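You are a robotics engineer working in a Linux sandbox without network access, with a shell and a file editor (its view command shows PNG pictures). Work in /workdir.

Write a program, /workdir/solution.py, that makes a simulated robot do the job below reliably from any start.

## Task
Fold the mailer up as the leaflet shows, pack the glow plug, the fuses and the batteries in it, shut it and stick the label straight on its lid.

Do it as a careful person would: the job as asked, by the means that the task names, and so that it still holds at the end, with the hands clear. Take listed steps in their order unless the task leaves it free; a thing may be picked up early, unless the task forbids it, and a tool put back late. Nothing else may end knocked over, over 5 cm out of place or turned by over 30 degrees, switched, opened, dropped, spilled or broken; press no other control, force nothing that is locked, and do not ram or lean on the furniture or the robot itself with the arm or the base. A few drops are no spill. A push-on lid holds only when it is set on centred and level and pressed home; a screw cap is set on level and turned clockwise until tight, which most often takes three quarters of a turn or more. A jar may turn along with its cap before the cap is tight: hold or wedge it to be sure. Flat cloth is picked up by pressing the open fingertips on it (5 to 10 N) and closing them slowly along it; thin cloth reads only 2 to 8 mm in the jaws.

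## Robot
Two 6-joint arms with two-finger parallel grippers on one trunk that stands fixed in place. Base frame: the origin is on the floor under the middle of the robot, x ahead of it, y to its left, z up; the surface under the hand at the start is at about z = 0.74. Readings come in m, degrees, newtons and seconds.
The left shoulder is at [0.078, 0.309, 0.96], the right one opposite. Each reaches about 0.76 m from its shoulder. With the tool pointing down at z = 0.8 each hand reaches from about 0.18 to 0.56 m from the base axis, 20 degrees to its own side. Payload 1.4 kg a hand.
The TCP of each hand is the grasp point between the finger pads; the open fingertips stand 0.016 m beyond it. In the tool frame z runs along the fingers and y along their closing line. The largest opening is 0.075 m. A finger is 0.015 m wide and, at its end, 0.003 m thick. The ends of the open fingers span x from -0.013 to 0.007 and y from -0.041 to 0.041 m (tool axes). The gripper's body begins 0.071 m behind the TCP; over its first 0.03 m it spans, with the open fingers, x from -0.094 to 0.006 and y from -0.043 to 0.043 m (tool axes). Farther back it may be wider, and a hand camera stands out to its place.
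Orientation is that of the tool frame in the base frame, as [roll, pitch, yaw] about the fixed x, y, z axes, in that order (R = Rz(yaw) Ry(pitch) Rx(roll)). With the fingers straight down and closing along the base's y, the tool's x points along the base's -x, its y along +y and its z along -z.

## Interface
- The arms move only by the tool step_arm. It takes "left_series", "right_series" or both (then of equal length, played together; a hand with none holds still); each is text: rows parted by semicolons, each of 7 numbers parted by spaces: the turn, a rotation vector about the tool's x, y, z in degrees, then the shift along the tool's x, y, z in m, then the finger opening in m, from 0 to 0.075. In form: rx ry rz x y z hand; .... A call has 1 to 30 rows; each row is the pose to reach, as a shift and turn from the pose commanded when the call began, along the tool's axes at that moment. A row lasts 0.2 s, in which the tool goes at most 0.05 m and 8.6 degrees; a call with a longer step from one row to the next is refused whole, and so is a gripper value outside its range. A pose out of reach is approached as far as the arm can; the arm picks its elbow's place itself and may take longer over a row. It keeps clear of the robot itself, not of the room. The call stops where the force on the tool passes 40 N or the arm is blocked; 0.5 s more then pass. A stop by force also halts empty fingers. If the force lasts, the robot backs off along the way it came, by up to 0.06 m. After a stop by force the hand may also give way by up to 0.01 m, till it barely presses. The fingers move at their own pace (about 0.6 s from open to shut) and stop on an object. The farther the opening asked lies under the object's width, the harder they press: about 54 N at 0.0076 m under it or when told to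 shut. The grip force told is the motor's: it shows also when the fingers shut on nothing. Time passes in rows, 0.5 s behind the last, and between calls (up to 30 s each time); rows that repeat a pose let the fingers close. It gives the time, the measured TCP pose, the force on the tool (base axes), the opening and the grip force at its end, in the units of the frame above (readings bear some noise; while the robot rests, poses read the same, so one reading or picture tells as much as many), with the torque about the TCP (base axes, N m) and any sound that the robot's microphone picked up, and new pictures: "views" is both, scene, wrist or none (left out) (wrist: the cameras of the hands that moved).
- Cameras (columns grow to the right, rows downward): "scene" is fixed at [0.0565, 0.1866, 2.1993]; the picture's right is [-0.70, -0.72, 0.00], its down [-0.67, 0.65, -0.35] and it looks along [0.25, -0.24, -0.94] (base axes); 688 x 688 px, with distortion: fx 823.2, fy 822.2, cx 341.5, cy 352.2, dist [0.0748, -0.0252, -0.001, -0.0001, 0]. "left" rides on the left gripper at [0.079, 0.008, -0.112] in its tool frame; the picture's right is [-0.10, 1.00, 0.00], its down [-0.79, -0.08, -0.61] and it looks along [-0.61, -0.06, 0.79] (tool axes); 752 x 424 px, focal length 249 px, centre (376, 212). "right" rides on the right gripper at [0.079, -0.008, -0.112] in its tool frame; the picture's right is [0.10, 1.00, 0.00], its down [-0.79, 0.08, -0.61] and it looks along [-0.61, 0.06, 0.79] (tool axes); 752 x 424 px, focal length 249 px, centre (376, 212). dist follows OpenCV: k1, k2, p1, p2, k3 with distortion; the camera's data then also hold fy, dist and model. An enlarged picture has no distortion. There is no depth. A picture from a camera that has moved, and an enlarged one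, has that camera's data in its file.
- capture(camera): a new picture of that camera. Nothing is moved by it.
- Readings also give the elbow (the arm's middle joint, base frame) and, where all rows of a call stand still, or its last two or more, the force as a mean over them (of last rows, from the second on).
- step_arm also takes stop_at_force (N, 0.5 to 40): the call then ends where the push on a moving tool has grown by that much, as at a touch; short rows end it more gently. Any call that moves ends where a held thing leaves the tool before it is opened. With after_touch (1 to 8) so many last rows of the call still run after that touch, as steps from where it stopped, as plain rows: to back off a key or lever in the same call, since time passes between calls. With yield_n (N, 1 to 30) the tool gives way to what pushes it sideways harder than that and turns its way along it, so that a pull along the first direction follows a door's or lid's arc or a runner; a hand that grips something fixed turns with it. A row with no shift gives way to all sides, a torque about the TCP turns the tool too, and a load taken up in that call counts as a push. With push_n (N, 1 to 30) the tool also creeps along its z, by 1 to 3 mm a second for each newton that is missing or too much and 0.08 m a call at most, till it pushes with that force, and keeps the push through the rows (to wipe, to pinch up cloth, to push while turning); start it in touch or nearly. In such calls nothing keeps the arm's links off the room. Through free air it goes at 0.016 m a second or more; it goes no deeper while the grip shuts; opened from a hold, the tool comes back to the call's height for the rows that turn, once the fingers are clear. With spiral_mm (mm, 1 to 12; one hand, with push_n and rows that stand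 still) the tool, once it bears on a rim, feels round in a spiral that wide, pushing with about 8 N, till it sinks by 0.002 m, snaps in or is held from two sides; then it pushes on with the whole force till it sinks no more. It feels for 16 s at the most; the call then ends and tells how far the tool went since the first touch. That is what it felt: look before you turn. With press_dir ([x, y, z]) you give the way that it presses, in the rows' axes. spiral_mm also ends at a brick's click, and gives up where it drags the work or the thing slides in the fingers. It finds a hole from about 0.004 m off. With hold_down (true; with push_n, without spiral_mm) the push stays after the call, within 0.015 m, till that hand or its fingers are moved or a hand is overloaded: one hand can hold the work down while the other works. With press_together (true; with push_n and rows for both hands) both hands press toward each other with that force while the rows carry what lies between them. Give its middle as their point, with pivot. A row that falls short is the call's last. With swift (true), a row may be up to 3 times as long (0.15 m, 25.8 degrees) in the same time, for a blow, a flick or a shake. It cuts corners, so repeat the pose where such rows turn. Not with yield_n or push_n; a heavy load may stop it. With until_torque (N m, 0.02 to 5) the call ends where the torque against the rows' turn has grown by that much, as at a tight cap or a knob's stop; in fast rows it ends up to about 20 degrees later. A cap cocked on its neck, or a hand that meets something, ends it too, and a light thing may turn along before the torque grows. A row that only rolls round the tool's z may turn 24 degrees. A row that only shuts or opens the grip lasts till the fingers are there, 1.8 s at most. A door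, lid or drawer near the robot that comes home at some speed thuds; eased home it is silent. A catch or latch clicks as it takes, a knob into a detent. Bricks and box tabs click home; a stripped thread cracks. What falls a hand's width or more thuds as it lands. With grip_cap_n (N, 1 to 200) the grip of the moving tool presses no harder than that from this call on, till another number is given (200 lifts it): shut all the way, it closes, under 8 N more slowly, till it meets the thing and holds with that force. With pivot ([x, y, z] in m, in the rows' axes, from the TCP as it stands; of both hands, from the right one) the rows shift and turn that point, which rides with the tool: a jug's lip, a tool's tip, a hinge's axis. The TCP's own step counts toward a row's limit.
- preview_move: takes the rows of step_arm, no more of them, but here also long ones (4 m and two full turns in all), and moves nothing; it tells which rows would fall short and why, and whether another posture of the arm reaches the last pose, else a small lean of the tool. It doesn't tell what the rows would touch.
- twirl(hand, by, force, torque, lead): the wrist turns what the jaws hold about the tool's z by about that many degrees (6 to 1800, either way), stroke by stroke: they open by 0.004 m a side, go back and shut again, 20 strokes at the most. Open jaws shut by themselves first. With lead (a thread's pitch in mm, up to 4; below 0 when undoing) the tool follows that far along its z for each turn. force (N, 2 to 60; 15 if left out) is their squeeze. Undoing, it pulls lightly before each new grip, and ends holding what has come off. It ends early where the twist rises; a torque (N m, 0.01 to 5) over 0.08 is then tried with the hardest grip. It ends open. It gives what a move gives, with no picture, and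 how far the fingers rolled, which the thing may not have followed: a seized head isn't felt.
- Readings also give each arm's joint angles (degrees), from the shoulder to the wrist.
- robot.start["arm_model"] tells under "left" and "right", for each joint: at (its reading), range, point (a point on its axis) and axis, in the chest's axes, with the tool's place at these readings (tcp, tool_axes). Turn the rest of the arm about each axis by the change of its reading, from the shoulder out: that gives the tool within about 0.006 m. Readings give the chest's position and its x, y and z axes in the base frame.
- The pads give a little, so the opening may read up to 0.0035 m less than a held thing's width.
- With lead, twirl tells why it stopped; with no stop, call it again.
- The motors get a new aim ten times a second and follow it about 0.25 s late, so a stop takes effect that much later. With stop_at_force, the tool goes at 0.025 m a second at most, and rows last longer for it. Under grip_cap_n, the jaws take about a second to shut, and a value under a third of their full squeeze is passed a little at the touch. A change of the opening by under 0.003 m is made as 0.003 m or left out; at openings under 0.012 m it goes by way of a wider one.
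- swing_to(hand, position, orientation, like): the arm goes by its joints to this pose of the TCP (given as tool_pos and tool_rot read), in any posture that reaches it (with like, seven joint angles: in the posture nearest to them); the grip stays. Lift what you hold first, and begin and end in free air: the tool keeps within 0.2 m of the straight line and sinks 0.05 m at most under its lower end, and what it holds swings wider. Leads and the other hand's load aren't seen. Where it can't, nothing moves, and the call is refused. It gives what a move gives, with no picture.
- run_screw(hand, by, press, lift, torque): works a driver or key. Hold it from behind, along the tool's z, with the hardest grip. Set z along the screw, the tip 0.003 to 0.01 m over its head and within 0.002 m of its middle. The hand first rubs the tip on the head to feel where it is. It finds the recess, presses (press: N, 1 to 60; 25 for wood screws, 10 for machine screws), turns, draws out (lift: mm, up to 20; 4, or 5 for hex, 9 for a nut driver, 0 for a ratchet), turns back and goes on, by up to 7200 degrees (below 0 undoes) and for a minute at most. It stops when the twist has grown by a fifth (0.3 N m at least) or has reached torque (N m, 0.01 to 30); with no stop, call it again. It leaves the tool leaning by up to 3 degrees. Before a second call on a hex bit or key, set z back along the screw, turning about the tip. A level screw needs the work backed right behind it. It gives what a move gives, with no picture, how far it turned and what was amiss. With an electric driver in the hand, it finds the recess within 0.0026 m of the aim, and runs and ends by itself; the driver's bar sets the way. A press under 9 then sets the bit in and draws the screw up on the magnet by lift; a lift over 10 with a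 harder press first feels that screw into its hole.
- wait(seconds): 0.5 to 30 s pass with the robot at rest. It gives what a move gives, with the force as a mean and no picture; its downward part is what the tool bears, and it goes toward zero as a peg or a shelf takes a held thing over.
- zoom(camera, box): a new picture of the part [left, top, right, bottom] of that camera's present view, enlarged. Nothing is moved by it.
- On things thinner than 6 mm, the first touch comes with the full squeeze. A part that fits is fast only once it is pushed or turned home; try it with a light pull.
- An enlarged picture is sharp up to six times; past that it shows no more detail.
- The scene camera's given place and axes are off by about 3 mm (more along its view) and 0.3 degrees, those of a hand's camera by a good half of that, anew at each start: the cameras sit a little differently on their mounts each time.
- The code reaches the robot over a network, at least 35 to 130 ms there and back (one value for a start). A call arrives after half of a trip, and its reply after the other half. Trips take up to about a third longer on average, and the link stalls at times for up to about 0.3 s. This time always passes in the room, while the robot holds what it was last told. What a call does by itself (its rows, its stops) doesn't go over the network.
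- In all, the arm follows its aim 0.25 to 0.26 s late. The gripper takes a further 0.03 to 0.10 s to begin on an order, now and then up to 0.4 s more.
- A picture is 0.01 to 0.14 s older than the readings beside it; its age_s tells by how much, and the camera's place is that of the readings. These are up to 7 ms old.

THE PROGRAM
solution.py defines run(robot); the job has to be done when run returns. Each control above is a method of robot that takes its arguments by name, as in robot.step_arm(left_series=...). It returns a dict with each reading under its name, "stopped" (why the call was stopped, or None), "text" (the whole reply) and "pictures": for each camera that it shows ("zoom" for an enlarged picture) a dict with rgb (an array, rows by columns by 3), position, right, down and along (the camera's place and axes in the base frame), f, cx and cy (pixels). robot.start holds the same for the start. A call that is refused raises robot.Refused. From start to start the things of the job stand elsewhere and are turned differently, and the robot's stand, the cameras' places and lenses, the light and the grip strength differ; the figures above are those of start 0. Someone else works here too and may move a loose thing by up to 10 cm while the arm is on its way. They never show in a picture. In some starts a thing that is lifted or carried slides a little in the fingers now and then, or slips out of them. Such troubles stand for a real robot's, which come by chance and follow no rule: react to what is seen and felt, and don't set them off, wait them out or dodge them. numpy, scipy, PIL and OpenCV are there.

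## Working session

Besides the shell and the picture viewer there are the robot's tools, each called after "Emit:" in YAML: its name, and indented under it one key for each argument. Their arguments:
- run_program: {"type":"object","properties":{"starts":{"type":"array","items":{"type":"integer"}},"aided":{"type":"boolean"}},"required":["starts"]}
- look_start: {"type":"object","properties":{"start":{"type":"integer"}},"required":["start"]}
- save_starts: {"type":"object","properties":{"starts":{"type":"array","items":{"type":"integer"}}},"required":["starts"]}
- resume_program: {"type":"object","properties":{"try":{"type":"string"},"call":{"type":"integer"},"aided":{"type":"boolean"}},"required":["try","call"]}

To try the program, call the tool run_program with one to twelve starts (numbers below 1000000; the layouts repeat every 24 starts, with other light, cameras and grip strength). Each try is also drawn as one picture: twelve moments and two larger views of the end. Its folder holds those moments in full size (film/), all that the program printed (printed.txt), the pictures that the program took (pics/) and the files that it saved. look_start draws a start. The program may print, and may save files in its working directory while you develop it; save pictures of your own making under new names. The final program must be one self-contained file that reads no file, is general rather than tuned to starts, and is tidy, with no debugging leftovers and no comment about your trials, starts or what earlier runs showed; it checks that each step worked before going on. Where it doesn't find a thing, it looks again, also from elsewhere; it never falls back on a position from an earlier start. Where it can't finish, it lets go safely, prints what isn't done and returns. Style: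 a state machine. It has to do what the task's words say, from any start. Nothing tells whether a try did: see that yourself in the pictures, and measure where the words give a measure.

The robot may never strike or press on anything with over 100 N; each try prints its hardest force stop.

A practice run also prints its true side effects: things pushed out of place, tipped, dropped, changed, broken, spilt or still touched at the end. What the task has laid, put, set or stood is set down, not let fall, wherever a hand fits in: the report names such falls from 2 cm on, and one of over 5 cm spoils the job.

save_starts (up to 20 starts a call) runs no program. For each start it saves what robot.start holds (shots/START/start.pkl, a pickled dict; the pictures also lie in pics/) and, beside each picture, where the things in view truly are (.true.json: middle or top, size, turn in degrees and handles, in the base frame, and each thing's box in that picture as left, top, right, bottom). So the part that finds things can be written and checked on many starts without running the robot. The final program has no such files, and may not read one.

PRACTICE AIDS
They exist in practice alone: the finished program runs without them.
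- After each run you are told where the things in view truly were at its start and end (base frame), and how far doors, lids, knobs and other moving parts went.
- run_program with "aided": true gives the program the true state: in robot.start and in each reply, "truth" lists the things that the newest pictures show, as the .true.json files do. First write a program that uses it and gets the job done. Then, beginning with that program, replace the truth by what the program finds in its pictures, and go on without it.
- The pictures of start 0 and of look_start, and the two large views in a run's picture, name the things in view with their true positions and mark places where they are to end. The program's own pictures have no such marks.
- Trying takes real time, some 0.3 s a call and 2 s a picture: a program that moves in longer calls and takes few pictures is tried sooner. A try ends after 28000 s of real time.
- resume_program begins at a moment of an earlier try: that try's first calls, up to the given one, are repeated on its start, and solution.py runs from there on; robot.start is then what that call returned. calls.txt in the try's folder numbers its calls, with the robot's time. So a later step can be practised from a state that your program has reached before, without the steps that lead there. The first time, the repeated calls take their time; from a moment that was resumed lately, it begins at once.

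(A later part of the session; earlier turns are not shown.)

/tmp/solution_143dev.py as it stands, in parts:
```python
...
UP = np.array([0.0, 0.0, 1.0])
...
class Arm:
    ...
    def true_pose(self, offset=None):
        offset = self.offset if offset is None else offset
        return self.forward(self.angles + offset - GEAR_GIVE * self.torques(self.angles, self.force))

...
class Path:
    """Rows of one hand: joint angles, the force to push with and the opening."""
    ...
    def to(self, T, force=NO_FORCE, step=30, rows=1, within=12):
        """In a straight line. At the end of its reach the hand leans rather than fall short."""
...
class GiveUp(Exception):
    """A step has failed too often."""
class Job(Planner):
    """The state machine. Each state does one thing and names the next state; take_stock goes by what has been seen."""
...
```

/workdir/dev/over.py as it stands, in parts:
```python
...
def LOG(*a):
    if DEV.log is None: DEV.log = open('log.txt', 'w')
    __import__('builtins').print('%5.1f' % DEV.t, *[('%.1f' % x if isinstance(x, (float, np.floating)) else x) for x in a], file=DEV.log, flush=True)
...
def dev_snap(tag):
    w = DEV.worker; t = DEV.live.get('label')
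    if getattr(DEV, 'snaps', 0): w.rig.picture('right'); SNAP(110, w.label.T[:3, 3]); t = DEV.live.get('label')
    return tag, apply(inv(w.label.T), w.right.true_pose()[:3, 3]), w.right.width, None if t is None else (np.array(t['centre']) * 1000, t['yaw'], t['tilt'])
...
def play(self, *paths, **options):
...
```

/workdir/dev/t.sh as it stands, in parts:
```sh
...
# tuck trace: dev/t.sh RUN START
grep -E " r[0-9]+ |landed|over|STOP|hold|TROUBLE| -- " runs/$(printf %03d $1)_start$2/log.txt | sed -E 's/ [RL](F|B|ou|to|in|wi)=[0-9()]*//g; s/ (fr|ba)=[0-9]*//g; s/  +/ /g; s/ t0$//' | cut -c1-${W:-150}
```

```bash
cd /workdir && sed -n 1,330p src/40_skills.py
```

```text
# ---------------------------------------------------------------- skills

HOLD = 22           # the force with which a hand holds the mailer down
DRAG = 10           # that with which a fingertip bears on what it drags
CLAMPED = 81        # at this angle of the front and the back wall, their ears still clear a side that is not yet raised
FLAP_STOP = 116     # at this angle the flap meets the folded wings
LEANS = 22, 36, 10, 50      # those of a hand that drags the mailer, the best first


def shelf_distance(X):
    """How near points come to the shelf that the robot's arms stand on."""
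    return np.max([X[:, 0] - 155, abs(X[:, 1]) - 425, X[:, 2] - 170], 0).min()


def apart(X, Y):
    return cKDTree(X).query(Y)[0].min()


def longest(tracks):
    """Of hands, each with a track, the first with the longest one."""
    arm, track = max(tracks, key=lambda entry: len(entry[1]))
    if len(track) < 2:
        raise Trouble('the mailer is out of reach')
    return arm, track


class Worker:
    """The movements that the job is made of. Poses are given in the mailer's frame."""

    def __init__(self, robot):
        self.rig = Rig(robot)
        self.left, self.right = self.rig.arms['left'], self.rig.arms['right']
        self.hand = {1: self.right, -1: self.left}
        self.mailer = Tracker(self.rig)
        self.angles = self.mailer.angles
        self.cartons, self.label = goods(), Label()
        self.things = self.cartons + [self.label]
        self.tabs = Counter()               # by a side's sign: how many of its two tabs have clicked home
        self.front_enough = 70              # the angle that the front wall has to keep
        self.wings_enough = 86              # from this angle on, a wing is expected to slip inside its wall
        self.near, self.far = 348, 625      # from where to where ahead of the robot the table is known to be free

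    def at(self, T):
        return self.mailer.M @ T

    def way(self, v):
        return self.mailer.M[:3, :3] @ v

    def where(self, arm):
        return inv(self.mailer.M) @ arm.true_pose()

    @staticmethod
    def up(arm, height):
        """The path on which a hand eases off and rises to a height."""
        path = Path(arm).by(NO_FORCE, rows=1 + int(np.linalg.norm(arm.force) > 8))
        rise = height - path.pose[2, 3]
        return path.by(UP * rise, within=np.inf) if rise > 3 else path

    def room(self, X, but=None):
        """How near points come to the robot's own shelf or the things on the table."""
        things = [thing.distance(X).min() for thing in self.things if thing.T is not None and thing is not but]
        return min([shelf_distance(X)] + things)

    def clearance(self, arm, poses, shape=None, but=None):
        """How near a hand in these poses comes to the mailer or to anything else."""
        X = np.vstack([arm.body(T, shape) for T in poses])
        return min(self.room(X, but), card_distance(self.angles, apply(inv(self.mailer.M), X)))

    def other(self, arm):
        return self.left if arm is self.right else self.right

    def nearest_first(self):
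        """The hands that carry nothing, the one nearer to the mailer first."""
        arms = (self.left, self.right) if self.mailer.M[1, 3] > 0 else (self.right, self.left)
        return [arm for arm in arms if arm.shape is HAND_POINTS]

    def route(self, arm, T, height=80, alone=True):
        """A path that rises to a height and goes on to a pose of the base frame, by a detour where it must."""
        other = self.other(arm).body(self.other(arm).true_pose())

        def room(poses):
            hands = [apart(arm.body(step), other) - 14 for step in poses if alone]
            return min([self.clearance(arm, poses)] + hands)

        start = self.up(arm, height).pose
        enough = min(22, room([start, T]) - 3)
        detours = [(0, 0, 0), (0, 0, 70), (-70, 0, 30), (-110, 0, 90), (-40, 0, 150), (0, 90 * arm.side, 20), self.way([0, -110, 0])]
        hub = pose([330, 260 * arm.side, 150], blend(start, T, 0.5)[:3, :3])
        ways = [(start, shifted(start, a), *via, shifted(T, b), T) for a in detours for b in detours for via in ([], [hub])]
        paths = []
        for way in sorted(ways, key=lambda way: sum(gap(*leg)[0] for leg in zip(way, way[1:]))):
            path = self.up(arm, height).grip(0)
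            first = len(path.rows) - 1
            if all(max(gap(start, step)) <= 1 or arm.posture(step) is not None for step in way):
                for step in way:
                    if max(gap(path.pose, step)) > 1.5:
                        path.swing(step)
                paths.append((room([arm.forward(row[0]) for row in path.rows[first:]]), path))
                if paths[-1][0] >= enough:
                    break
        LOG(*['   !route', arm.name, max(p[0] for p in paths), enough, start[:3, 3], T[:3, 3], who()]) if paths and max(p[0] for p in paths) < enough else 0
        if not paths:
            raise OutOfReach(arm)
        return max(paths, key=lambda entry: entry[0])[1]

    def go(self, *goals, height=80, **options):
        """Takes hands to poses of the base frame. One waits for the other as long as it takes to keep them apart."""
        paths = [self.route(arm, T, height, len(goals) == 1) for arm, T in goals]
        if len(paths) == 2:
            tracks = [[path.arm.body(path.arm.forward(row[0])) for row in path.rows] for path in paths]

            def merit(delay):
                n = max(map(len, tracks)) + abs(delay)
                rows = [np.clip(np.arange(n) - max(0, way * delay), 0, len(track) - 1) for track, way in zip(tracks, (1, -1))]
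                return min(45, *[apart(tracks[0][i], tracks[1][j]) for i, j in zip(*rows)]) - abs(delay) / 10

            delay = max((0, 4, -4, 9, -9, len(tracks[1]), -len(tracks[0])), key=merit)
            paths[delay < 0].rows[:0] = paths[delay < 0].rows[:1] * abs(delay)
        self.rig.play(*paths, **options)
        self.rig.rest()
        for arm, T in goals:
            if arm.slack or gap(arm.true_pose(), T)[0] > 12:
                LOG('RESYNC', arm.name, arm.slack, (arm.true_pose() - T)[:3, 3])
                self.rig.swing_to(arm, arm.aim - arm.offset)

    def park(self, *arms, beyond=()):
        """Takes hands out to their own sides, beyond the mailer and these poses, from where their cameras overlook it."""
        y = np.clip([T[1, 3] for T in (self.mailer.M, *beyond)], -130, 160)
        self.go(*[(arm, pose([300, arm.side * (305 + max(arm.side * y)), 190], attitude(165 * arm.side, (150 * arm.side, 12))))
                  for arm in arms])

    def look(self):
        """Checks the mailer's place and creases with the hands' cameras."""
        if not self.mailer.observe(*map(self.rig.picture, HANDS)):
            raise Trouble('the mailer is not to be seen')

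    def review(self, *creases):
        """Looks at the whole mailer from both sides, with an open mind about these creases."""
        self.park(self.left, self.right)
        self.mailer.expect({name: self.angles[name] for name in creases}, UNSURE)
        self.look()

    def approach(self, height, *goals, **options):
        """Takes hands to this height above their places and looks; again if the mailer has been moved."""
        for _ in range(3):
            before = self.mailer.M
            self.go(*[(arm, self.at(raised(T, height))) for arm, T in goals], height=max(height, 80), **options)
            self.look()
            if max(gap(before, self.mailer.M)) < 15:
                return
        raise Trouble('the mailer does not lie still')

    def hold(self, arm, T, force, against=NO_FORCE):
        """A hand comes down on the card and presses."""
        def bear(path, load):
            self.rig.play(path.to(T, load, rows=2))
            if abs(arm.true_pose()[2, 3] - T[2, 3]) > 14:
                raise Trouble('the %s hand does not rest on the card' % arm.name)

        T, against = self.at(T), self.way(against)
        bear(Path(arm).grip(0).to(shifted(T, UP * 12), rows=3).dwell().to(T, -UP * 2, rows=2).dwell(), (against - UP * force) / 2)
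        excess = np.clip(arm.felt[2] - force / 2, -4, 10)
        bear(Path(arm), against - UP * (force - excess))
        REP('hold', arm)

    def pinch(self, arm, T, depth=45, force=30):
        """Takes a panel between the fingers."""
        self.rig.play(Path(arm).grip(30).to(self.at(shifted(T, -T[:3, 2] * depth)), rows=2).to(self.at(T), step=15))
        self.rig.settle(arm, self.at(T), 2.5)
        self.rig.play(Path(arm).grip(0).dwell(3), grip_cap_n=force)
        REP('pinched', arm)
        if arm.width < 1:
            raise Trouble('the fingers missed the card')

    def unpinch(self, arm):
        path = Path(arm).to(arm.true_pose(), rows=2).grip(30).dwell(3)
        self.rig.play(path.by(-path.pose[:3, 2] * 60), grip_cap_n=200)

    def clamp(self, arm, sign):
        """Takes hold of the front and the back wall by the ears at one side, and draws them nearly upright."""
        bias = 1
        for _ in range(6):
            walls = np.array([self.angles[name] for name in WALLS])
            reach = next((r for r in range(35, 45) if on_ears(self.angles, sign, r)[1] < OPEN), 45)
            path = Path(arm)
            for t in np.r_[0, 0, np.linspace(0, 1, 9)]:
                T, opening = on_ears({**self.angles, **dict(zip(WALLS, walls + t * (CLAMPED + 2 - walls)))}, sign, reach)
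                above = not path.rows
                path.grip(opening).to(self.at(shifted(T, [0, bias, 10 * above])), -UP * min(18, 2 * len(path.rows)), rows=1 + 2 * above)
            self.rig.play(path.dwell())
            self.mailer.expect(dict.fromkeys(WALLS, CLAMPED), UNSURE)
            self.look()
            REP('clamped r%d est %.1f %.1f' % (reach, self.angles['front'], self.angles['back']), arm)
            front, back = (self.angles[name] for name in WALLS)
            if reach < 39 and abs(front - back) < 7 and abs(front + back - 2 * CLAMPED) < 14:
                return
            bias += np.clip(0.25 * (front - back), -2.5, 2.5) * (reach < 39)
            self.rig.play(self.up(arm, 80))
            self.mailer.expect({name: min(self.angles[name], 76) for name in WALLS}, 6)
            self.look()
        raise Trouble('the front and the back wall do not come upright')

    def set_walls(self, move, goal):
        """The holding hand takes the front and the back wall from where they were last seen to this angle."""
        holder, wanted = self.hand[-move.sign], dict.fromkeys(WALLS, goal)
        if move.holding == 'pinch':
            self.rig.play(Path(holder).by(NO_FORCE, force=self.way([0, goal - 90, -16]), rows=2))
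            return
        now, then = (ear_spots(angles, -move.sign) for angles in (self.angles, {**self.angles, **wanted}))
        spans = [(back - front)[1:] for front, back in (now, then)]
        R = turn(np.array([np.clip(bearing(spans[1]) - bearing(spans[0]), -6, 6), 0, 0]))
        T = self.at(pose(then.mean(0) - R @ now.mean(0), R) @ inv(self.mailer.M) @ holder.forward(holder.aim))
        change = np.linalg.norm(spans[1]) - np.linalg.norm(spans[0])
        LOG('   set_walls roll %.1f change %.1f' % (bearing(spans[1]) - bearing(spans[0]), change))
        opening = max(holder.opening + change * (abs(change) > 1.5), 13)
        self.rig.play(Path(holder).grip(opening).to(T, holder.force, rows=3).dwell())
        self.mailer.expect(wanted, 5)

    def withdraw(self, height, *arms):
        self.rig.play(*[self.up(arm, height) for arm in arms])
        self.look()

    def touch(self, move):
        """One hand holds the mailer, and the other comes against the card where the bend begins."""
        arm, holder, bend = self.hand[move.sign], self.hand[-move.sign], move.bend
        if move.holding == 'pinch':
            self.park(arm)
            self.approach(90, (holder, move.held))
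            self.pinch(holder, move.held)
            self.rig.play(Path(holder).to(holder.true_pose(), -UP * 16, rows=2))
            self.approach(80, (arm, move.above))
        elif move.holding == 'clamp':
            self.approach(90, (holder, move.held), (arm, move.above))
            self.clamp(holder, -move.sign)
        else:
            self.approach(80, (holder, move.held), (arm, move.above))
            self.hold(holder, move.held, np.clip(4.5 * bend.push, 19, HOLD), bend.aside(bend.start) * min(6, 2 + bend.inward))
        self.mailer.expect({name: self.angles[name] for name in bend.outcome(bend.start)}, 5)
        self.mailer.expect({bend.crease: bend.start}, UNSURE)
        error = self.slip_behind(arm, move)
        if isinstance(bend, Lift):
            bend.shift += np.clip(error, -6, 6)
        elif np.linalg.norm(error) > 15:
            raise Trouble('the fingers did not get behind the ' + bend.panel)

    def slip_behind(self, arm, move):
        """Brings the fingers down beside the card and in against it, and tells by how much they miss their place.

        A fingertip that is pushed along the table sticks to it; it then comes again, a little higher.
        """
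        bend, lifting = move.bend, isinstance(move.bend, Lift)
        touch, aside, opening = bend.pose(bend.start), bend.aside(bend.start), bend.opening(bend.start)
        height = touch[2, 3] - standing(touch[:3, :3], 0, 0, 0, opening)[2, 3]
        down = -UP * np.interp(height, [0, 3], [3.5 if lifting else 1, 0])
        path = Path(arm).grip(opening).to(self.at(move.above))
        for rise in (0, 1.5, 3, 4.5):
            path.to(self.at(blend(move.above, move.beside, 0.75))).to(self.at(shifted(move.beside, UP * rise)), down, rows=2)
            self.rig.play(path.to(self.at(shifted(touch, UP * rise)), down - self.way(aside) * bend.inward, rows=3).dwell())
            error, path = self.where(arm)[:3, 3] - touch[:3, 3], Path(arm)
            LOG('touch', bend.crease, error, 'F', self.mailer.M[:3, :3].T @ arm.felt, 'h', height, 'rise', rise)
            if lifting or height > 8 or error @ aside < 8 or arm.felt[2] < 4:
                break
        return error

    def follow(self, arm, bend, start, goal):
        path = Path(arm)
        for angle in np.linspace(start, goal, int((goal - start) / 11) + 2)[1:]:
            path.grip(bend.opening(angle)).to(self.at(bend.pose(angle)), self.way(bend.force(angle)), 10 if isinstance(bend, Lift) else 30)
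        return path

    def stroke(self, arm, bend, goal):
        """Bends a crease towards the goal, harder while the fingers lag behind, and tells the angle reached."""
        angles = np.arange(bend.start, goal + 30)
        places = np.array([bend.pose(angle)[:3, 3] for angle in angles])
        marks = [bend.start] + [mark for mark in bend.marks if bend.start + 20 < mark < goal - 12] + [goal] * 4
        for start, mark in zip(marks, marks[1:]):
            self.rig.play(self.follow(arm, bend, start, mark))
            here = self.where(arm)[:3, 3]
            misses = np.linalg.norm(places - here, axis=1)
            reached = angles[misses.argmin()]
            REP('   stroke %.0f/%.0f off %.0f push %.1f out %.1f' % (reached, mark, misses.min(), bend.push, bend.outward), arm)
            if misses.min() > 32 or reached > goal - 2 - bend.inward / 2:
                break
            along, across = bend.directions(reached)
            bend.push += np.clip(0.2 * (bend.pose(mark)[:3, 3] - here) @ across, -1, 2)
            if reached > 50:
                bend.outward += np.clip(0.2 * (places[misses.argmin()] - here) @ along, -1, 2.5)
        return reached

    def release(self, arm, bend, angle):
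        """The fingers go back with the card until it stays, and get clear of it."""
        path, rest = Path(arm), bend.left_at(angle)
        for step in np.linspace(angle, rest, int((angle - rest) / 15) + 2)[1:]:
            path.to(self.at(shifted(bend.pose(step), bend.aside(step) * 12 * isinstance(bend, Lift))))
        self.mailer.expect(bend.outcome(angle), 6)
        self.rig.play(path.by(self.way(bend.aside(rest)) * 12).by(-path.pose[:3, 2] * 55))

    def fold(self, move):
        """Bends a crease past the angle at which it is to stay, lets it set, and looks at it."""
        arm = self.hand[move.sign]
        self.touch(move)
        reached = self.stroke(arm, move.bend, move.goal)
        if move.goal > 60:
            self.rig.wait(3)
            REP('   dwell', arm)
        self.release(arm, move.bend, reached)
        self.let_off(move)

    def let_off(self, move):
        """Both hands rise from the mailer after a move, and look at it."""
        arm, holder = self.hand[move.sign], self.hand[-move.sign]
        if move.holding == 'pinch':
            self.rig.play(self.up(arm, 90))
            self.unpinch(holder)
        self.withdraw(90, arm, holder)

    def prise(self, move, aside):
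        """Presses on the card, draws the other finger in to a flat panel's edge, and tips the hand back."""
        arm, bend = self.hand[move.sign], move.bend
        bend.first = shifted(bend.first, [aside, 0, 0])
        self.park(self.other(arm))
        self.approach(50, (arm, bend.first))
        T, rest = self.at(bend.first), bend.left_at(move.goal)
        self.rig.play(Path(arm).grip(OPEN).to(shifted(T, UP * 8), rows=3))
        self.rig.settle(arm, shifted(T, UP * 8))
        for _ in range(4):
            self.rig.play(Path(arm).to(T, -UP * 2, rows=2).to(T, -UP * 16, rows=3).dwell())
            self.rig.play(Path(arm).grip(OPEN - 13).dwell(3), grip_cap_n=25)
```

```bash
cd /workdir && ls runs/143_start1032 | head -30; sed -n 20,30p runs/143_start1032/calls.txt | cut -c1-300; sed -n 1,215p src/10_arm.py
```

```text
calls.txt
film
film.png
fit
log.txt
obs
pics
printed.txt
solution.py
state_1032_10041_take_stock624.pkl
state_1032_1037_take_stock76.pkl
state_1032_10409_take_stock649.pkl
state_1032_10663_check_packing663.pkl
state_1032_10856_check_packing680.pkl
state_1032_10894_take_stock687.pkl
state_1032_11097_take_stock699.pkl
state_1032_11341_check_packing717.pkl
state_1032_11405_take_stock723.pkl
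state_1032_11690_take_stock744.pkl
state_1032_11917_check_packing759.pkl
state_1032_11982_take_stock765.pkl
state_1032_12483_take_stock800.pkl
state_1032_13004_take_stock835.pkl
state_1032_13386_take_stock858.pkl
state_1032_1354_take_stock96.pkl
state_1032_13777_take_stock881.pkl
state_1032_139_take_stock12.pkl
state_1032_14077_take_stock900.pkl
state_1032_14387_take_stock918.pkl
state_1032_14398_take_stock920.pkl
20 26.9 s wait
21 27.8 s step_arm
22 28.9 s wait
23 29.7 s step_arm
24 30.7 s wait
25 31.5 s step_arm
26 33.4 s step_arm
27 37.3 s step_arm
28 38.8 s step_arm
29 39.6 s step_arm
30 41.5 s step_arm

# ---------------------------------------------------------------- arms

JOINTS = [0, 1, 3, 4, 5, 6]
TIP = pose([1, 0, 16])                                            # the fingertips, seen from the TCP
SERVO_GIVE = np.degrees(1 / np.array([80, 80, 80, 13, 13, 10.0]))   # degrees per N m
GEAR_GIVE = np.array([0.08, 0.065, 0.065, 0.2, 0.2, 0.2])         # the part that the readings miss
FRICTION = np.array([0.45, 1.1, 0.85, 0.65, 0.65, 0.65])          # how far a joint trails its command
SAG = np.array([0, -0.14, -0.03, 0, 0, 0])
NO_FORCE = np.zeros(3)
OPEN = 75


def finger_points(opening=0.0):
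    """Points on the two fingers, in the hand's frame."""
    points = []
    for z in np.arange(0, -72, -1.5):
        back = np.interp(z, [-71, -51, 0], [-96, -56, -6])
        thick = np.interp(z, [-76, -26, -16, 0], [25, 8, 6, 3])
        points += [(x, s * (opening / 2 + t), z) for x in np.linspace(back, 6, 5) for t in (0, thick) for s in (1, -1)]
    return np.array(points)


def hand_parts(opening):
    """Points on each of the convex parts that the gripper is made of."""
    fingers = [finger_points(opening)[side::2] for side in (0, 1)]
    return [BODY_POINTS * [1, 0.8, 1]] + [part for finger in fingers for part in (finger[:160], finger[150:])]


SHUT_FINGERS = finger_points()
BODY_POINTS = np.array([(x, y, z) for x in np.linspace(-95, 5, 8) for y in np.linspace(-46, 46, 7) for z in (-87, -106)])
HAND_POINTS = np.vstack([
    SHUT_FINGERS[::7], BODY_POINTS,
    [(30 * cos(a) - 45, 30 * sin(a), -z) for a in range(0, 360, 45) for z in range(120, 241, 20)],         # motor
    [(x, y, z) for x in range(0, 101, 20) for y in (-22, 0, 22) for z in (-124, -150)]])                   # camera
UPPER_POINTS = HAND_POINTS[HAND_POINTS[:, 2] < -30]
WRIST = np.array([-45, 0, -185])
WRIST_POINTS = np.array([(x, 32 * cos(a), 32 * sin(a)) for a in range(0, 360, 30) for x in (40, 56, 72, 88)])


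def standing(R, x, y, z=0.0, opening=0.0):
    """The pose in which the lowest point of the fingers is at height z."""
    return pose([x, y, z - (finger_points(opening)[:20] @ R[2]).min()], R)


class Arm:
    """Kinematics of one arm, what it was last told, and where it truly is."""

    def __init__(self, name, start):
        model = start['arm_model'][name]
        chest = np.array(start['chest position']) * 1000 - UP * TABLE_Z
        self.name = name
        self.side = 1 if name == 'left' else -1
        self.zero = np.array(model['at'])[JOINTS]
        self.low, self.high = np.array(model['range'])[JOINTS].T
        self.low[2] = max(self.low[2], 34)      # an arm that is nearly stretched does not keep its pose
        self.points = np.array(model['point'])[JOINTS] * 1000 + chest
        self.axes = np.array([unit(a) for a in np.array(model['axis'])[JOINTS]])
        self.end = pose(np.array(model['tcp']) * 1000 + chest, rigid(model['tool_axes'])) @ TIP
        self.offset = np.zeros(6)       # true joint angles less their readings
        self.trim = np.zeros(6)         # added to the command to take out what is left of the friction
        self.sense = np.zeros(6)        # the way each joint last moved
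        self.force = NO_FORCE
        self.shape = HAND_POINTS        # with those of what it carries
        self.read(start)
        self.opening = min(self.width, OPEN)
        self.resign()

    def read(self, reply):
        R = Rotation.from_euler('xyz', reply[self.name + '_tool_rot'], degrees=True).as_matrix()
        self.reading = pose(np.array(reply[self.name + '_tool_pos']) * 1000 - UP * TABLE_Z, R) @ TIP
        self.angles = self.solve(self.reading, np.array(reply[self.name + '_joint angles'])[JOINTS])[0]
        self.width = reply[self.name + '_gripper_width'] * 1000
        self.felt = np.array(reply[self.name + '_contact_force'])

    def resign(self):
        """After a stop of either arm, the robot holds the pose that it reads."""
        self.command, self.force, self.trim = self.reading, NO_FORCE, np.zeros(6)
        self.slack = 0.0        # by how much the command is in doubt, after a stop or rows that fell short
        self.aim = self.angles + self.offset

    def forward(self, q, jacobian=False):
        T, points, axes = np.eye(4), [], []
        for point, axis, angle in zip(self.points, self.axes, q - self.zero):
            points.append(apply(T, point))
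            axes.append(T[:3, :3] @ axis)
            R = turn(axis * angle)
            T = T @ pose(point - R @ point, R)
        T = T @ self.end
        if not jacobian:
            return T
        return T, np.vstack([np.radians(np.cross(axes, T[:3, 3] - points).T), np.transpose(axes)])

    def solve(self, T, q, lever=3.0):
        """Joint angles for a pose, from a guess, and by how much they miss it. A degree counts as lever millimetres."""
        def step_with(J):
            return J.T @ np.linalg.solve(J @ J.T + 0.03 * np.eye(6), error)

        weight = np.repeat([1, lever], 3)
        for _ in range(40):
            F, J = self.forward(q, True)
            error = np.r_[T[:3, 3] - F[:3, 3], turn_of(T[:3, :3] @ F[:3, :3].T)] * weight
            if np.abs(error).max() < 0.02:
                break
            step = step_with(J * weight[:, None])
            stuck = np.where(step < 0, q <= self.low, q >= self.high)
            if stuck.any():
                step = step_with(J * np.outer(weight, ~stuck))
            last, q = q, np.clip(q + step * min(1, 25 / (np.abs(step).max() + 1e-9)), self.low, self.high)
            if np.abs(q - last).max() < 0.01:
                break
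        return q, np.linalg.norm(error)

    def posture(self, T):
        """Joint angles for a pose anywhere, or None if it is out of reach."""
        swing = bearing(T[:3, 3] - self.points[0])
        roll = wrap(swing + 180 - bearing(T[:3, 0]))
        q, miss = self.solve(T, np.array([-self.side * swing, 45, 75, 50, 90, -self.side * np.clip(roll, -110, 110)]))
        return q if miss < 1 and (q > self.low + 2).all() and (q < self.high - 2).all() else None

    def body(self, T, shape=None):
        """Points on the hand in a pose, and on the motor that stands out from its wrist, away from the shoulder."""
        wrist = apply(T, WRIST)
        across = heading(bearing(wrist - self.points[0]) + 90)
        out = unit(np.cross(T[:3, 2], across))
        motor = wrist + WRIST_POINTS @ [out, across, np.cross(out, across)]
        return np.vstack([apply(T, self.shape if shape is None else shape), motor])

    def torques(self, q, force):
        return np.degrees(self.forward(q, True)[1][:3].T @ force) / 1000

    def true_pose(self, offset=None):
        offset = self.offset if offset is None else offset
        return self.forward(self.angles + offset - GEAR_GIVE * self.torques(self.angles, self.force))

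    def order(self, q, force):
        """The pose to command so that the joints come to q while the fingertips push with this force."""
        self.sense = np.clip(self.sense + (q - self.aim) / 0.05, -1, 1)
        self.trim = self.trim * np.exp(-np.abs(q - self.aim).max() / 20)
        self.aim, self.force = q, force
        lead = FRICTION * self.sense + SAG + self.trim + (SERVO_GIVE + GEAR_GIVE) * self.torques(q, force)
        return self.forward(np.clip(q - self.offset + lead, self.low, self.high))


class Path:
    """Rows of one hand: joint angles, the force to push with and the opening."""

    def __init__(self, arm):
        self.arm, self.rows = arm, []
        self.q, self.force, self.opening = arm.aim, arm.force, arm.opening

    @property
    def pose(self):
        return self.arm.forward(self.q)

    def add(self, q, force):
        self.q, self.force = q, force
        self.rows.append((q, force, self.opening))

    def to(self, T, force=NO_FORCE, step=30, rows=1, within=12):
        """In a straight line. At the end of its reach the hand leans rather than fall short."""
        A, before = self.pose, self.force
        distance, angle = gap(A, T)
        n = int(max(rows, np.ceil(distance / step), np.ceil(angle / 7)))
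        for t in np.arange(1, n + 1) / n:
            q, miss = self.arm.solve(blend(A, T, t), self.q, 0.8)
            if miss > within:
                raise OutOfReach(self.arm)
            self.add(q, before + (force - before) * t)
        return self

    def by(self, v, **options):
        return self.to(shifted(self.pose, v), **options)

    def swing(self, T):
        """By the joints, through free air."""
        start, goal = self.q, self.arm.posture(T)
        if goal is None:
            raise OutOfReach(self.arm)
        distance, angle = gap(self.pose, T)
        n = int(max(1, np.ceil(distance / 38), np.ceil(angle / 7), np.ceil(np.abs(goal - start).max() / 9)))
        for t in np.arange(1, n + 1) / n:
            self.add(start + (goal - start) * t, NO_FORCE)
        return self

    def grip(self, opening):
        self.opening = min(opening, OPEN)
        return self

    def dwell(self, rows=1):
        for _ in range(rows):
            self.add(self.q, self.force)
        return self


class Rig:
    """The robot: plays paths and takes pictures."""

    def __init__(self, robot):
        self.robot = robot
        self.arms = {name: Arm(name, robot.start) for name in HANDS}
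        self.clicks = 0     # those heard and not yet accounted for
        self.resting = True

    def take(self, reply):
        for arm in self.arms.values():
            if arm.name + '_tool_pos' in reply:
                arm.read(reply)
        self.clicks += str(reply.get('heard')).count('click')
        return reply

    def play(self, *paths, **options):
        """Plays the paths together."""
        n = max(len(p.rows) for p in paths)
        arms = [p.dwell(n - len(p.rows)).arm for p in paths]
```

```bash
cd /workdir && sed -n 330,624p src/40_skills.py
```

```text
            self.rig.play(Path(arm).grip(OPEN - 13).dwell(3), grip_cap_n=25)
            REP('prise', arm)
            bend.first, bend.width = pose(self.where(arm)[:3, 3], bend.first[:3, :3]), arm.width
            path = Path(arm).grip(40).dwell(2)
            for angle in np.linspace(bend.start, move.goal, 8)[1:]:
                path.to(self.at(bend.pose(angle)), -UP * 18)
            self.rig.play(path.dwell(2), grip_cap_n=9)
            REP('prised', arm)
            if arm.width > 48:      # the edge has not slipped from the finger
                break
            self.rig.play(Path(arm).by(NO_FORCE, force=-UP * 6).grip(OPEN).dwell(3))
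        self.mailer.expect({bend.crease: rest}, UNSURE)
        self.rig.play(Path(arm).to(self.at(bend.pose(rest)), -UP * 4).grip(OPEN).dwell(2))
        self.rig.play(Path(arm).by(self.way(AWAY[bend.panel]) * 4).by(UP * 60), grip_cap_n=200)
        self.look()

    def roll(self, move):
        """Raises a side, rolls it in between the front and the back wall, and draws its tabs into their slots."""
        arm, roll = self.hand[move.sign], move.bend
        self.touch(move)
        self.rig.play(self.follow(arm, roll, roll.start, 90))
        self.set_walls(move, 88)
        self.rig.play(self.follow(arm, roll, 90, 155))
        if any(self.curl(move, goal) for goal in (88, 86.5, 89)):
            self.rig.play(self.follow(arm, roll, 220, move.goal).dwell())
            REP('rolled', arm)
            self.set_walls(move, 90.5)
            self.mailer.expect({roll.crease: 57, roll.top: 50, roll.panel: 62}, UNSURE)
            self.lock(arm, move.sign)
        else:
            self.mailer.expect({roll.crease: min(50, self.angles[roll.crease]), roll.top: 45, roll.panel: 15}, UNSURE)
        self.rig.play(self.up(arm, 80 if self.tabs[move.sign] else 125))
        REP('up', arm)
        self.let_off(move)

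    def curl(self, move, goal):
        """Turns the inner wall down between the front and the back wall, set to this angle. Tells whether it has passed.

        If these lean in, it lands on them; if they lean out, their ears stand in its way.
        """
        arm, roll = self.hand[move.sign], move.bend
        for _ in range(2):
            self.mailer.expect({name: roll.angles(155)[name] for name in (roll.crease, roll.top, roll.panel)}, 10)
            self.mailer.expect({SIDES[move.sign] + ear: 90 for ear in (' front ear', ' back ear')}, 5)
            self.look()
            REP('at155 est %.1f %.1f' % (self.angles['front'], self.angles['back']), arm, self.hand[-move.sign])
            if self.angles[roll.crease] < 70:
                return False
            if max(abs(self.angles[name] - goal) for name in WALLS) < 2:
                break
            self.set_walls(move, goal)
        self.rig.play(self.follow(arm, roll, 155, 220).dwell(2))
        REP('curled', arm)
        if self.where(arm)[2, 3] < roll.pose(220)[2, 3] + 13:
            return True
        self.rig.play(Path(arm).grip(roll.opening(155)).to(self.at(roll.pose(155)), rows=4))
        return False

    def lock(self, arm, sign):
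        """Fingers astride a rolled side work at it until its tabs click home, and open."""
        place = np.minimum(arm.true_pose()[:3, 3], [np.inf, np.inf, 20])
        for pinch in (8, 6, 10, 5, 8):
            self.squeeze(arm, sign, place)
            if 4 < arm.width < 11:
                self.mailer.expect(double_wall(sign), 0)
                if self.tabs[sign] + self.rig.clicks < 2:
                    self.rock(arm, sign)
                if self.tabs[sign] + self.rig.clicks < 2:
                    self.draw_down(arm, pinch)
            if arm.width < 4 or self.rig.clicks:
                break
            path = Path(arm).to(arm.true_pose()).grip(arm.width + 6).dwell()
            self.rig.play(path.by(UP * (20 - path.pose[2, 3]), step=5).dwell() if abs(path.pose[2, 3] - 20) > 7 else path)
        self.count_tabs(sign)
        self.rig.play(Path(arm).to(arm.true_pose(), rows=2).grip(arm.width + 22).dwell(2), grip_cap_n=200)

    def count_tabs(self, sign):
        """Puts the clicks down to a side's tabs. Two of them lock it, and two locked sides the walls between them."""
        self.tabs[sign] += self.rig.clicks
        self.rig.clicks = 0
        if self.tabs[sign]:
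            self.mailer.know(double_wall(sign), 3 * (self.tabs[sign] < 2))
        if min(self.tabs[1], self.tabs[-1]) >= 2:
            self.mailer.know(dict.fromkeys(WALLS, 90), 0)

    def squeeze(self, arm, sign, place):
        """Shuts a double wall. The hand rocks outward meanwhile, which lifts the tabs over the base."""
        inward, outward, upright = (pose(place, self.way(leaning(31, lean, sign))) for lean in (-7, 4, 0))
        self.rig.play(Path(arm).to(inward, step=10).grip(0).dwell(2).to(outward, rows=3).dwell().to(upright).dwell(), grip_cap_n=25)
        REP('squeezed', arm)

    def rock(self, arm, sign):
        """Tilts the hand that grips a shut double wall inward, which levers the inner wall down into its slots."""
        inward, upright = (pose(arm.true_pose()[:3, 3], self.way(leaning(31, lean, sign))) for lean in (-10, 0))
        self.rig.play(Path(arm).to(inward, -UP * 15, rows=4).dwell(2).to(upright, -UP * 5, rows=2).dwell())
        REP('rocked', arm)

    def draw_down(self, arm, pinch):
        """Grips a shut double wall so lightly that the fingers slide down it, and take the inner wall along."""
        self.rig.play(Path(arm).to(arm.true_pose()).grip(arm.width + 4).dwell())
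        self.rig.play(Path(arm).grip(0).dwell(4), grip_cap_n=pinch)
        REP('regripped %d' % pinch, arm)
        self.rig.play(Path(arm).by(-UP * 2, force=-UP * 21, rows=5).dwell())
        REP('slid', arm)

    def seat(self, arm, sign, y):
        """Presses a double wall down by its top, which drives its tabs home."""
        T = standing(leaning(28, 0, sign), sign * 88.5, y, WALL + 1)
        self.approach(85, (arm, T))
        self.hold(arm, T, 18)
        self.rig.play(Path(arm).dwell(3))
        self.count_tabs(sign)
        self.withdraw(85, arm)

    def relock(self, arm, sign):
        """Takes a double wall between the fingers again, and works at its tabs."""
        T = pose([sign * 88, 0, 20], leaning(31, 0, sign))
        self.approach(85, (arm, T))
        self.rig.play(Path(arm).grip(36).dwell(3).to(self.at(T), step=15))
        self.lock(arm, sign)
        self.withdraw(90, arm)

    def crease_flap(self, arm, holder, sign):
        """Takes the flap between the fingers and turns it over as far as the wrist allows."""
        def grasp(lid, flap):
            return self.at(on_flap({**self.angles, 'lid': lid, 'flap': flap}, sign))

        def through(*stages):
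            path = Path(arm)
            for lid, flap in between(stages):
                path.to(grasp(lid, flap))
            return path

        T = on_flap(self.angles, sign)
        self.approach(80, (arm, shifted(T, -T[:3, 2] * 55)), (holder, on_wall(-sign)))
        self.hold(holder, on_wall(-sign), 20)
        start = self.angles['lid'], self.angles['flap']
        self.pinch(arm, on_flap(self.angles, sign), 52)
        far = next((flap for flap in range(104, 60, -2) if arm.solve(grasp(-14, flap + 4), arm.aim)[1] < 1), 60)
        self.rig.play(through(start, (-14, far)).dwell(2))
        REP('turned %d' % far, arm)
        self.rig.wait(2)
        self.rig.play(through((-14, far), (0, KEPT * far)))
        self.unpinch(arm)
        self.mailer.expect({'flap': KEPT * far, 'lid': 0}, UNSURE)
        self.withdraw(90, holder)

    def astride(self, arm, sign, panel, *stages):
        """The path through stages of lid angle, flap angle, the hand's lean, its opening, and its push along the lid and down."""
        path = Path(arm)
        for lid, flap, lean, opening, along, down in between(stages):
            T = on_corner({**self.angles, 'lid': lid, 'flap': flap}, sign, lean, opening, panel)
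            path.grip(opening).to(self.at(T), self.way([0, sin(lid), -cos(lid)]) * along - UP * down)
        return path

    def tuck(self, arm, holder, sign):
        """Pinches the corner of lid and flap, and brings it down so that the flap goes in behind the front wall."""
        def over(height):
            return shifted(on_corner(self.angles, sign, 11 + height / 3, 50, 'flap'), UP * height)

        self.approach(85, (arm, over(30)), (holder, on_wall(-sign)))
        self.hold(holder, on_wall(-sign), 20)
        lid, flap = self.angles['lid'], self.angles['flap']
        self.rig.play(Path(arm).grip(50).to(self.at(over(15)), rows=3))
        self.rig.settle(arm, self.at(over(15)), 2)
        self.rig.play(Path(arm).to(self.at(over(0)), -UP, rows=2))
        REP('landed', arm)
        low = 76, FLAP_STOP, 42, 39, 3.5, 3
        lids = np.maximum([5, 8, 14, 24, 45], lid - np.array([4, 7, 8, 6, 0]))
        leans = np.interp(lids, [5, 14, 24, 45, 76], [10, 3, 0, 15, 42])
        stages = zip(lids, (flap + 15, 95, FLAP_STOP, FLAP_STOP, FLAP_STOP), leans, (50, 50, 44, 39, 39), (5, 6, 7, 7, 5), (0, 0, 0, 0, 1))
        self.rig.play(self.astride(arm, sign, 'flap', (lid, flap, 11, 50, 1, 0), *stages, low), grip_cap_n=15)
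        REP('over', arm)
        if gap(arm.true_pose(), arm.forward(arm.aim))[0] > 25:
            self.wings_enough = max(self.wings_enough, min(self.angles[side + ' wing'] for side in SIDES.values()) + 3)
            raise Trouble('a wing does not go in')
        self.rig.play(self.up(holder, 110))
        home = (77, 105, 18, 42, 0, 3), (80, 95, 15, 58, 0, 4), (91, 90, 15, 58, 0, 14)
        self.rig.play(self.astride(arm, sign, 'lid', low, *home).dwell(3), grip_cap_n=200)
        self.rig.play(self.up(arm, 140))
        self.mailer.expect({'lid': 88, 'flap': 90}, UNSURE)
        self.review()

    def passable(self, arm, poses):
        """These poses, up to the first in which a hand cannot work on the mailer."""
        def fits(T):
            home, X = arm.points[0] - T[:3, 3], arm.body(T, UPPER_POINTS)
            return (abs(wrap(bearing(T[:3, 0]) - bearing(home))) < 120 and np.linalg.norm(home[:2]) < 575
                    and X[:, 2].min() > 15 and shelf_distance(X) > 30 and self.room(arm.body(T)) > 12
                    and all(arm.posture(step) is not None for step in (T, raised(T, 90))))

        return list(takewhile(fits, poses))

    def trail(self, arm, spot, course, leans=LEANS):
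        """The poses in which a fingertip can follow a spot of the mailer along a course, as far as it can."""
        places, best = [apply(M, spot) for M in course], []
        places = list(takewhile(lambda place: place[0] > self.near and np.linalg.norm((place - arm.points[0])[:2]) < 590, places))
        if len(places) < 2:
            return best
        home = bearing(arm.points[0] - places[0])
        for lean, camera in product(leans, (0, 50 * arm.side, -50 * arm.side, 95 * arm.side, -95 * arm.side)):
            poses = [standing(attitude(home + camera, (home, lean)), *place) for place in places]
            if len(best) < len(poses) and self.passable(arm, [poses[len(best)]]) and self.clearance(arm, poses[:1], UPPER_POINTS) > 12:
                best = max(best, self.passable(arm, poses), key=len)
        return best

    def land(self, *tracks):
        """Sets shut fingers down, with care, at the starts of their tracks, and presses."""
        self.rig.play(*[Path(arm).grip(0).to(shifted(track[0], UP * 12), rows=3) for arm, track in tracks])
        for arm, track in tracks:
            self.rig.settle(arm, shifted(track[0], UP * 12), 2)
        self.rig.play(*[Path(arm).to(track[0], -UP * 2, rows=2).to(track[0], -UP * DRAG, rows=3).dwell() for arm, track in tracks])
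        LOG('landed', *[((arm.true_pose() - track[0])[:3, 3], arm.felt) for arm, track in tracks])

    def haul(self, *tracks, down=0.0):
        """Hands follow their tracks in step, pressing down with this force, and make up for their lag in the end."""
        paths = [Path(arm) for arm, _ in tracks]
        for path, (_, track) in zip(paths, tracks):
            for A, B in zip(track, track[1:]):
                step = (B - A)[:3, 3]
                path.to(B, down * (0.5 * step / max(np.linalg.norm(step), 8) - UP), 45, rows=2)
        self.rig.play(*[path.dwell() for path in paths])
        for _ in range(2):
            lags = [(arm, (track[-1] - arm.true_pose())[:3, 3] * [1, 1, 0]) for arm, track in tracks]
            REP('hauling lag %s' % [round(np.linalg.norm(lag)) for _, lag in lags], *[arm for arm, _ in lags])
            if not 5 < max(np.linalg.norm(lag) for _, lag in lags) < 40:
                break
            self.rig.play(*[Path(arm).by(lag, force=arm.force, rows=2).dwell() for arm, lag in lags])

    def lift_off(self, *arms):
        """Hands that have slid something relax where they are, and rise."""
        self.rig.play(*[Path(arm).to(arm.true_pose(), rows=3).by(UP * 80) for arm in arms])

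    def reach_for(self, *tracks):
        """Takes hands above the starts of their tracks, and tells how these now lie; none if the mailer has been moved."""
        before = self.mailer.M
        self.approach(90, *[(arm, inv(before) @ track[0]) for arm, track in tracks])
        if max(gap(before, self.mailer.M)) > 20:
            return []
        return [(arm, [self.at(inv(before) @ T) for T in track]) for arm, track in tracks]

    def steer(self, course):
        """Takes the mailer by its front wall along a course of poses, as far as one grip reaches."""
        tracks = [(arm, self.passable(arm, [M @ on_front(self.angles, camera, 18, 15) for M in course]))
                  for camera in (0, 180) for arm in self.nearest_first()]
        arm, track = longest(tracks)
        G = inv(course[0]) @ track[0]
        self.park(self.other(arm), beyond=track)
        if self.reach_for((arm, track)):
            self.pinch(arm, G, force=20)
            held, start = shifted(G, (self.where(arm) - G)[:3, 3] * [1, 1, 0]), arm.true_pose()
            self.haul((arm, [M @ held for M in course[:len(track)]]))
            self.mailer.follow(held[:3, 3], arm.true_pose()[:3, 3], turn_of((arm.true_pose() @ inv(start))[:3, :3])[2])
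            self.unpinch(arm)
            self.look()

    def slide(self, course):
        """Slides the mailer along a straight course with a fingertip, as far as it reaches."""
        spots = sorted(flat_spots(self.angles), key=lambda spot: np.linalg.norm(spot - MIDDLE[:3, 3]))[:6]
        arm, track = longest((arm, self.trail(arm, spot, course)) for spot in spots for arm in self.nearest_first())
        self.park(self.other(arm), beyond=track)
        self.drag_mailer((arm, track))

    def swivel(self, course):
        """Turns the mailer along a course with a fingertip of each hand, as far as they reach. Tells whether they do at all."""
        def clear(ends):
            lines = [np.linspace(arm.points[0], T[:3, 3], 12)[:, :2] for arm, T in zip(arms, ends)]
            return apart(*lines) > 170 and apart(*[arm.body(T) for arm, T in zip(arms, ends)]) > 60

        def leverage(steps):
            return (len(steps) - 1) * gap(*steps[0])[0] if steps else 0

        arms, best = (self.left, self.right), []
        leans = (36, 50) if self.angles['lid'] > 45 else LEANS       # on the shut lid, upright hands would meet
        pairs = product(*[[self.trail(arm, spot, course[:9], leans) for spot in flat_spots(self.angles)] for arm in arms])
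        for steps in sorted((list(zip(*pair)) for pair in pairs), key=leverage, reverse=True):
            if leverage(steps) > leverage(best):
                best = max(best, list(takewhile(clear, steps)), key=leverage)
        if best:
            self.drag_mailer(*zip(arms, zip(*best)))
        return bool(best)

    def drag_mailer(self, *tracks):
        """Fingertips drag the mailer along their tracks. It slips a little under them."""
        LOG('tracks', *[(arm.name, (inv(self.mailer.M) @ track[0])[:2, 3], track[0][:2, 3], track[-1][:2, 3], len(track), round(bearing(track[0][:3, 0])), round(np.degrees(np.arccos(-track[0][2, 2])))) for arm, track in tracks])
        if tracks := self.reach_for(*tracks):
            self.land(*tracks)
            before = np.array([arm.true_pose()[:3, 3] for arm, _ in tracks])
            self.haul(*tracks, down=DRAG)
            after = before + 0.8 * ([arm.true_pose()[:3, 3] for arm, _ in tracks] - before)
            twist = wrap(bearing(after[-1] - after[0]) - bearing(before[-1] - before[0]))
            self.mailer.follow(apply(inv(self.mailer.M), before.mean(0)), after.mean(0), twist)
            LOG('hauled', self.mailer.x[24:27], true_place())
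            self.lift_off(*[arm for arm, _ in tracks])
            self.look()
```

```bash
cd /workdir && for r in 13* 14*; do :; done; grep -H "STOPPED" runs/1[34][0-9]_start*/log.txt | grep -v "left the tool" | sed -E 's/runs\///; s/\/log.txt//; s/\(the readings.*//; s/; the commanded.*//' | cut -c1-150 > /tmp/stops.txt; wc -l /tmp/stops.txt; grep -H "TROUBLE.*stopped in" runs/1[34][0-9]_start*/log.txt | sed -E 's/runs\///; s/\/log.txt//; s/\(the readings.*//; s/; the commanded.*//' | cut -c1-170
```

```text
7 /tmp/stops.txt
131_start1018:307.9 TROUBLE move_mailer Trouble('stopped in row 5 (right hand): the force on the tool passed its limit at 40 N 
138_start204:1014.0 TROUBLE set_carton_in Trouble('stopped in row 9 (left hand): the held thing left the tool
138_start210:1511.8 TROUBLE peel_label Trouble('stopped in row 2 (right hand): the force on the tool passed its limit at 40 N 
138_start211:333.2 TROUBLE raise_walls Trouble('stopped in row 10 (left hand): the force on the tool passed its limit at 40 N 
139_start214:1097.2 TROUBLE set_carton_in Trouble('stopped in row 17 (left hand): the held thing left the tool
142_start217:118.4 TROUBLE move_mailer Trouble('stopped in row 16 (left hand): the force on the tool passed its limit at 40 N 
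142_start217:864.2 TROUBLE set_carton_in Trouble('stopped in row 19 (left hand): the held thing left the tool
142_start221:944.9 TROUBLE set_carton_in Trouble('stopped in row 14 (left hand): the held thing left the tool
143_start1032: 37.3 TROUBLE move_carton Trouble('stopped in row 16 (left hand): the force on the tool passed its limit at 40 N 
143_start1033:300.9 TROUBLE raise_walls Trouble('stopped in row 8 (left hand): the force on the tool passed its limit at 40 N 
143_start1039:996.8 TROUBLE move_carton Trouble('stopped in row 19 (left hand): the arm was blocked
```

```bash
cd /workdir && cat dev/x9b.py | head -120; cat dev/mk.py; cat dev/x9c.py | tail -40
```

```text
_step=Job.step
def step(self,state):
    n=DEV.n;t=time.time();A=dict(self.angles);new=_step(self,state)
    if DEV.n>n or getattr(DEV,'dry',0) and state!='take_stock' and time.time()-t>1:
        DEV.states=getattr(DEV,'states',0)+1;M=self.mailer.M;T=true_angles()
        LOG('--',state,*(['>',new] if new!='take_stock' else []),'|',*['%s=%.0f%s'%(short(k),v,'(%.0f)'%T[k] if k in T else '') for k,v in self.angles.items() if abs(v-A[k])>3 or abs(v-T.get(k,v))>6],'@%.0f,%.0f,%.0f'%(M[0,3],M[1,3],bearing(M[:3,0])),*([true_place()] if T else []),'c%d'%(DEV.n+DEV.snap))
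        if not getattr(DEV,'dry',0):
            if DEV.snap: SNAP(230)
            SAVE('%s%d'%(new,DEV.n))
    return 'done' if new in DEV.stop else new
Job.step=step;DEV.stop=();DEV.snap=False
def experiment(robot):
    w,name=begin(robot,Job)
    if name: Job.survey=lambda self:name.rstrip('0123456789').replace('done','take_stock')
    w.run()
# usage: mk.py exp.py [run:statename ...]   builds solution.py from src + overlay + exp, embedding saved states
import sys,glob,zlib,base64,os
s=''.join(open(f).read() for f in sorted(glob.glob('/workdir/src/*.py')))
if len(sys.argv)>1:
    for a,b in (("EDGE_PANEL[seen])\n\n    def improve","EDGE_PANEL[seen], U, np.full(len(U), number))\n\n    def improve"),("hidden, panel = map","hidden, panel, U, number = map"),("        self.matched, self.missed = int","        self.marks = U, good, rim, hidden, number\n        self.matched, self.missed = int"),("        if fit.matched < 50 or","        self.last_fit = fit\n        if fit.matched < 50 or")):
        assert s.count(a)==1,a;s=s.replace(a,b)
    s+=open('/workdir/dev/over.py').read()+open('/workdir/dev/'+sys.argv[1]).read()
    for a in sys.argv[2:]:
        r,n=a.split(':')
        for f in sorted(glob.glob('/workdir/runs/%s_*/state_%s*_%s.pkl'%(r.split('@')[0].zfill(3),''.join(r.split('@')[1:]),n))):
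            _,st,t,_=os.path.basename(f).split('_',3);d=os.path.dirname(f)
            s+='STATES[(%s,%s)]=%r\n'%(st,t,base64.b64encode(zlib.compress(open(f,'rb').read())))
            print(os.path.basename(d),os.path.basename(f))
else: s=''.join(l for l in s.splitlines(True) if not l.strip().startswith(('LOG(','REP(')))
open('/workdir/solution.py','w').write(s);compile(s,'solution.py','exec')
_step=Job.step
def step(self,state):
    n=DEV.n;t=time.time();A=dict(self.angles);new=_step(self,state)
    if DEV.n>n or getattr(DEV,'dry',0) and state!='take_stock' and time.time()-t>1:
        DEV.states=getattr(DEV,'states',0)+1;M=self.mailer.M;T=true_angles()
        LOG('--',state,*(['>',new] if new!='take_stock' else []),'|',*['%s=%.0f%s'%(short(k),v,'(%.0f)'%T[k] if k in T else '') for k,v in self.angles.items() if abs(v-A[k])>3 or abs(v-T.get(k,v))>6],'@%.0f,%.0f,%.0f'%(M[0,3],M[1,3],bearing(M[:3,0])),*([true_place()] if T else []),'c%d'%(DEV.n+DEV.snap))
        if not getattr(DEV,'dry',0):
            if DEV.snap: SNAP(230)
            SAVE('%s%d'%(new,DEV.n))
    return 'done' if new in DEV.stop else new
Job.step=step;DEV.stop=();DEV.snap=False
def experiment(robot):
    w,name=begin(robot,Job)
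    if name: Job.survey=lambda self:name.rstrip('0123456789').replace('done','take_stock')
    w.run()
_experiment=experiment
def experiment(robot):
    global CLOSING_PLACE, dev_snap
    n=start_number()
    if n in (216,236,238,240):
        _ready=Job.make_ready_to_close
        def ready(self):
            goal=flat_pose(420,-10,-98)
            return None if self.lies_at(goal,20,4) or self.angles['lid']>25 else self.head_for(goal)
        Job.make_ready_to_close=ready
    if n in (260,221,228):
        Job.make_ready_to_label=lambda *a:None
    if n in (217,218,219):
        _snap=dev_snap;left=[{217:'astride',218:'taken',219:'shut'}[n]]
        def dev_snap(tag):
            if tag in left: left.clear();raise Trouble('practice break at '+tag)
            return _snap(tag)
    _experiment(robot)
```

```bash
cd /workdir && cat dev/x9b.py > dev/xa1.py && cat >> dev/xa1.py <<'EOF'
_experiment=experiment
def experiment(robot):
    def haul(self,*tracks,down=0.0):
        arm,track=tracks[0]
        LOG('track',len(track),track[0][:3,3],track[-1][:3,3],'z',track[0][:3,2],'x',track[0][:3,0],'q',arm.angles)
        for A,B in zip(track,track[1:]):
            step=(B-A)[:3,3]
            self.rig.play(Path(arm).to(B,down*(0.5*step/max(np.linalg.norm(step),8)-UP),45,rows=2))
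            LOG('h',arm.true_pose()[:3,3]-B[:3,3],'F',arm.felt,'q',arm.angles)
        LOG(dev_snap('end'))
        raise GiveUp('x')
    Job.haul=haul
    _experiment(robot)
EOF
python3 dev/mk.py xa1.py 143@1032:take_stock12; grep -n "def dev_snap" -A8 dev/over.py
```

```text
143_start1032 state_1032_139_take_stock12.pkl
69:def dev_snap(tag):
70-    w = DEV.worker; t = DEV.live.get('label')
71-    if getattr(DEV, 'snaps', 0): w.rig.picture('right'); SNAP(110, w.label.T[:3, 3]); t = DEV.live.get('label')
72-    return tag, apply(inv(w.label.T), w.right.true_pose()[:3, 3]), w.right.width, None if t is None else (np.array(t['centre']) * 1000, t['yaw'], t['tilt'])
73-def SNAP(r=170, p=None):
74-    w = DEV.worker
75-    if not DEV.pics: return
76-    pic = DEV.scene; p = w.mailer.M[:3, 3] + UP * 40 if p is None else p
77-    u = pic.pixels(p, pic.pose); r = r * pic.focal[0] / np.linalg.norm(p - pic.pose[:3, 3])
```

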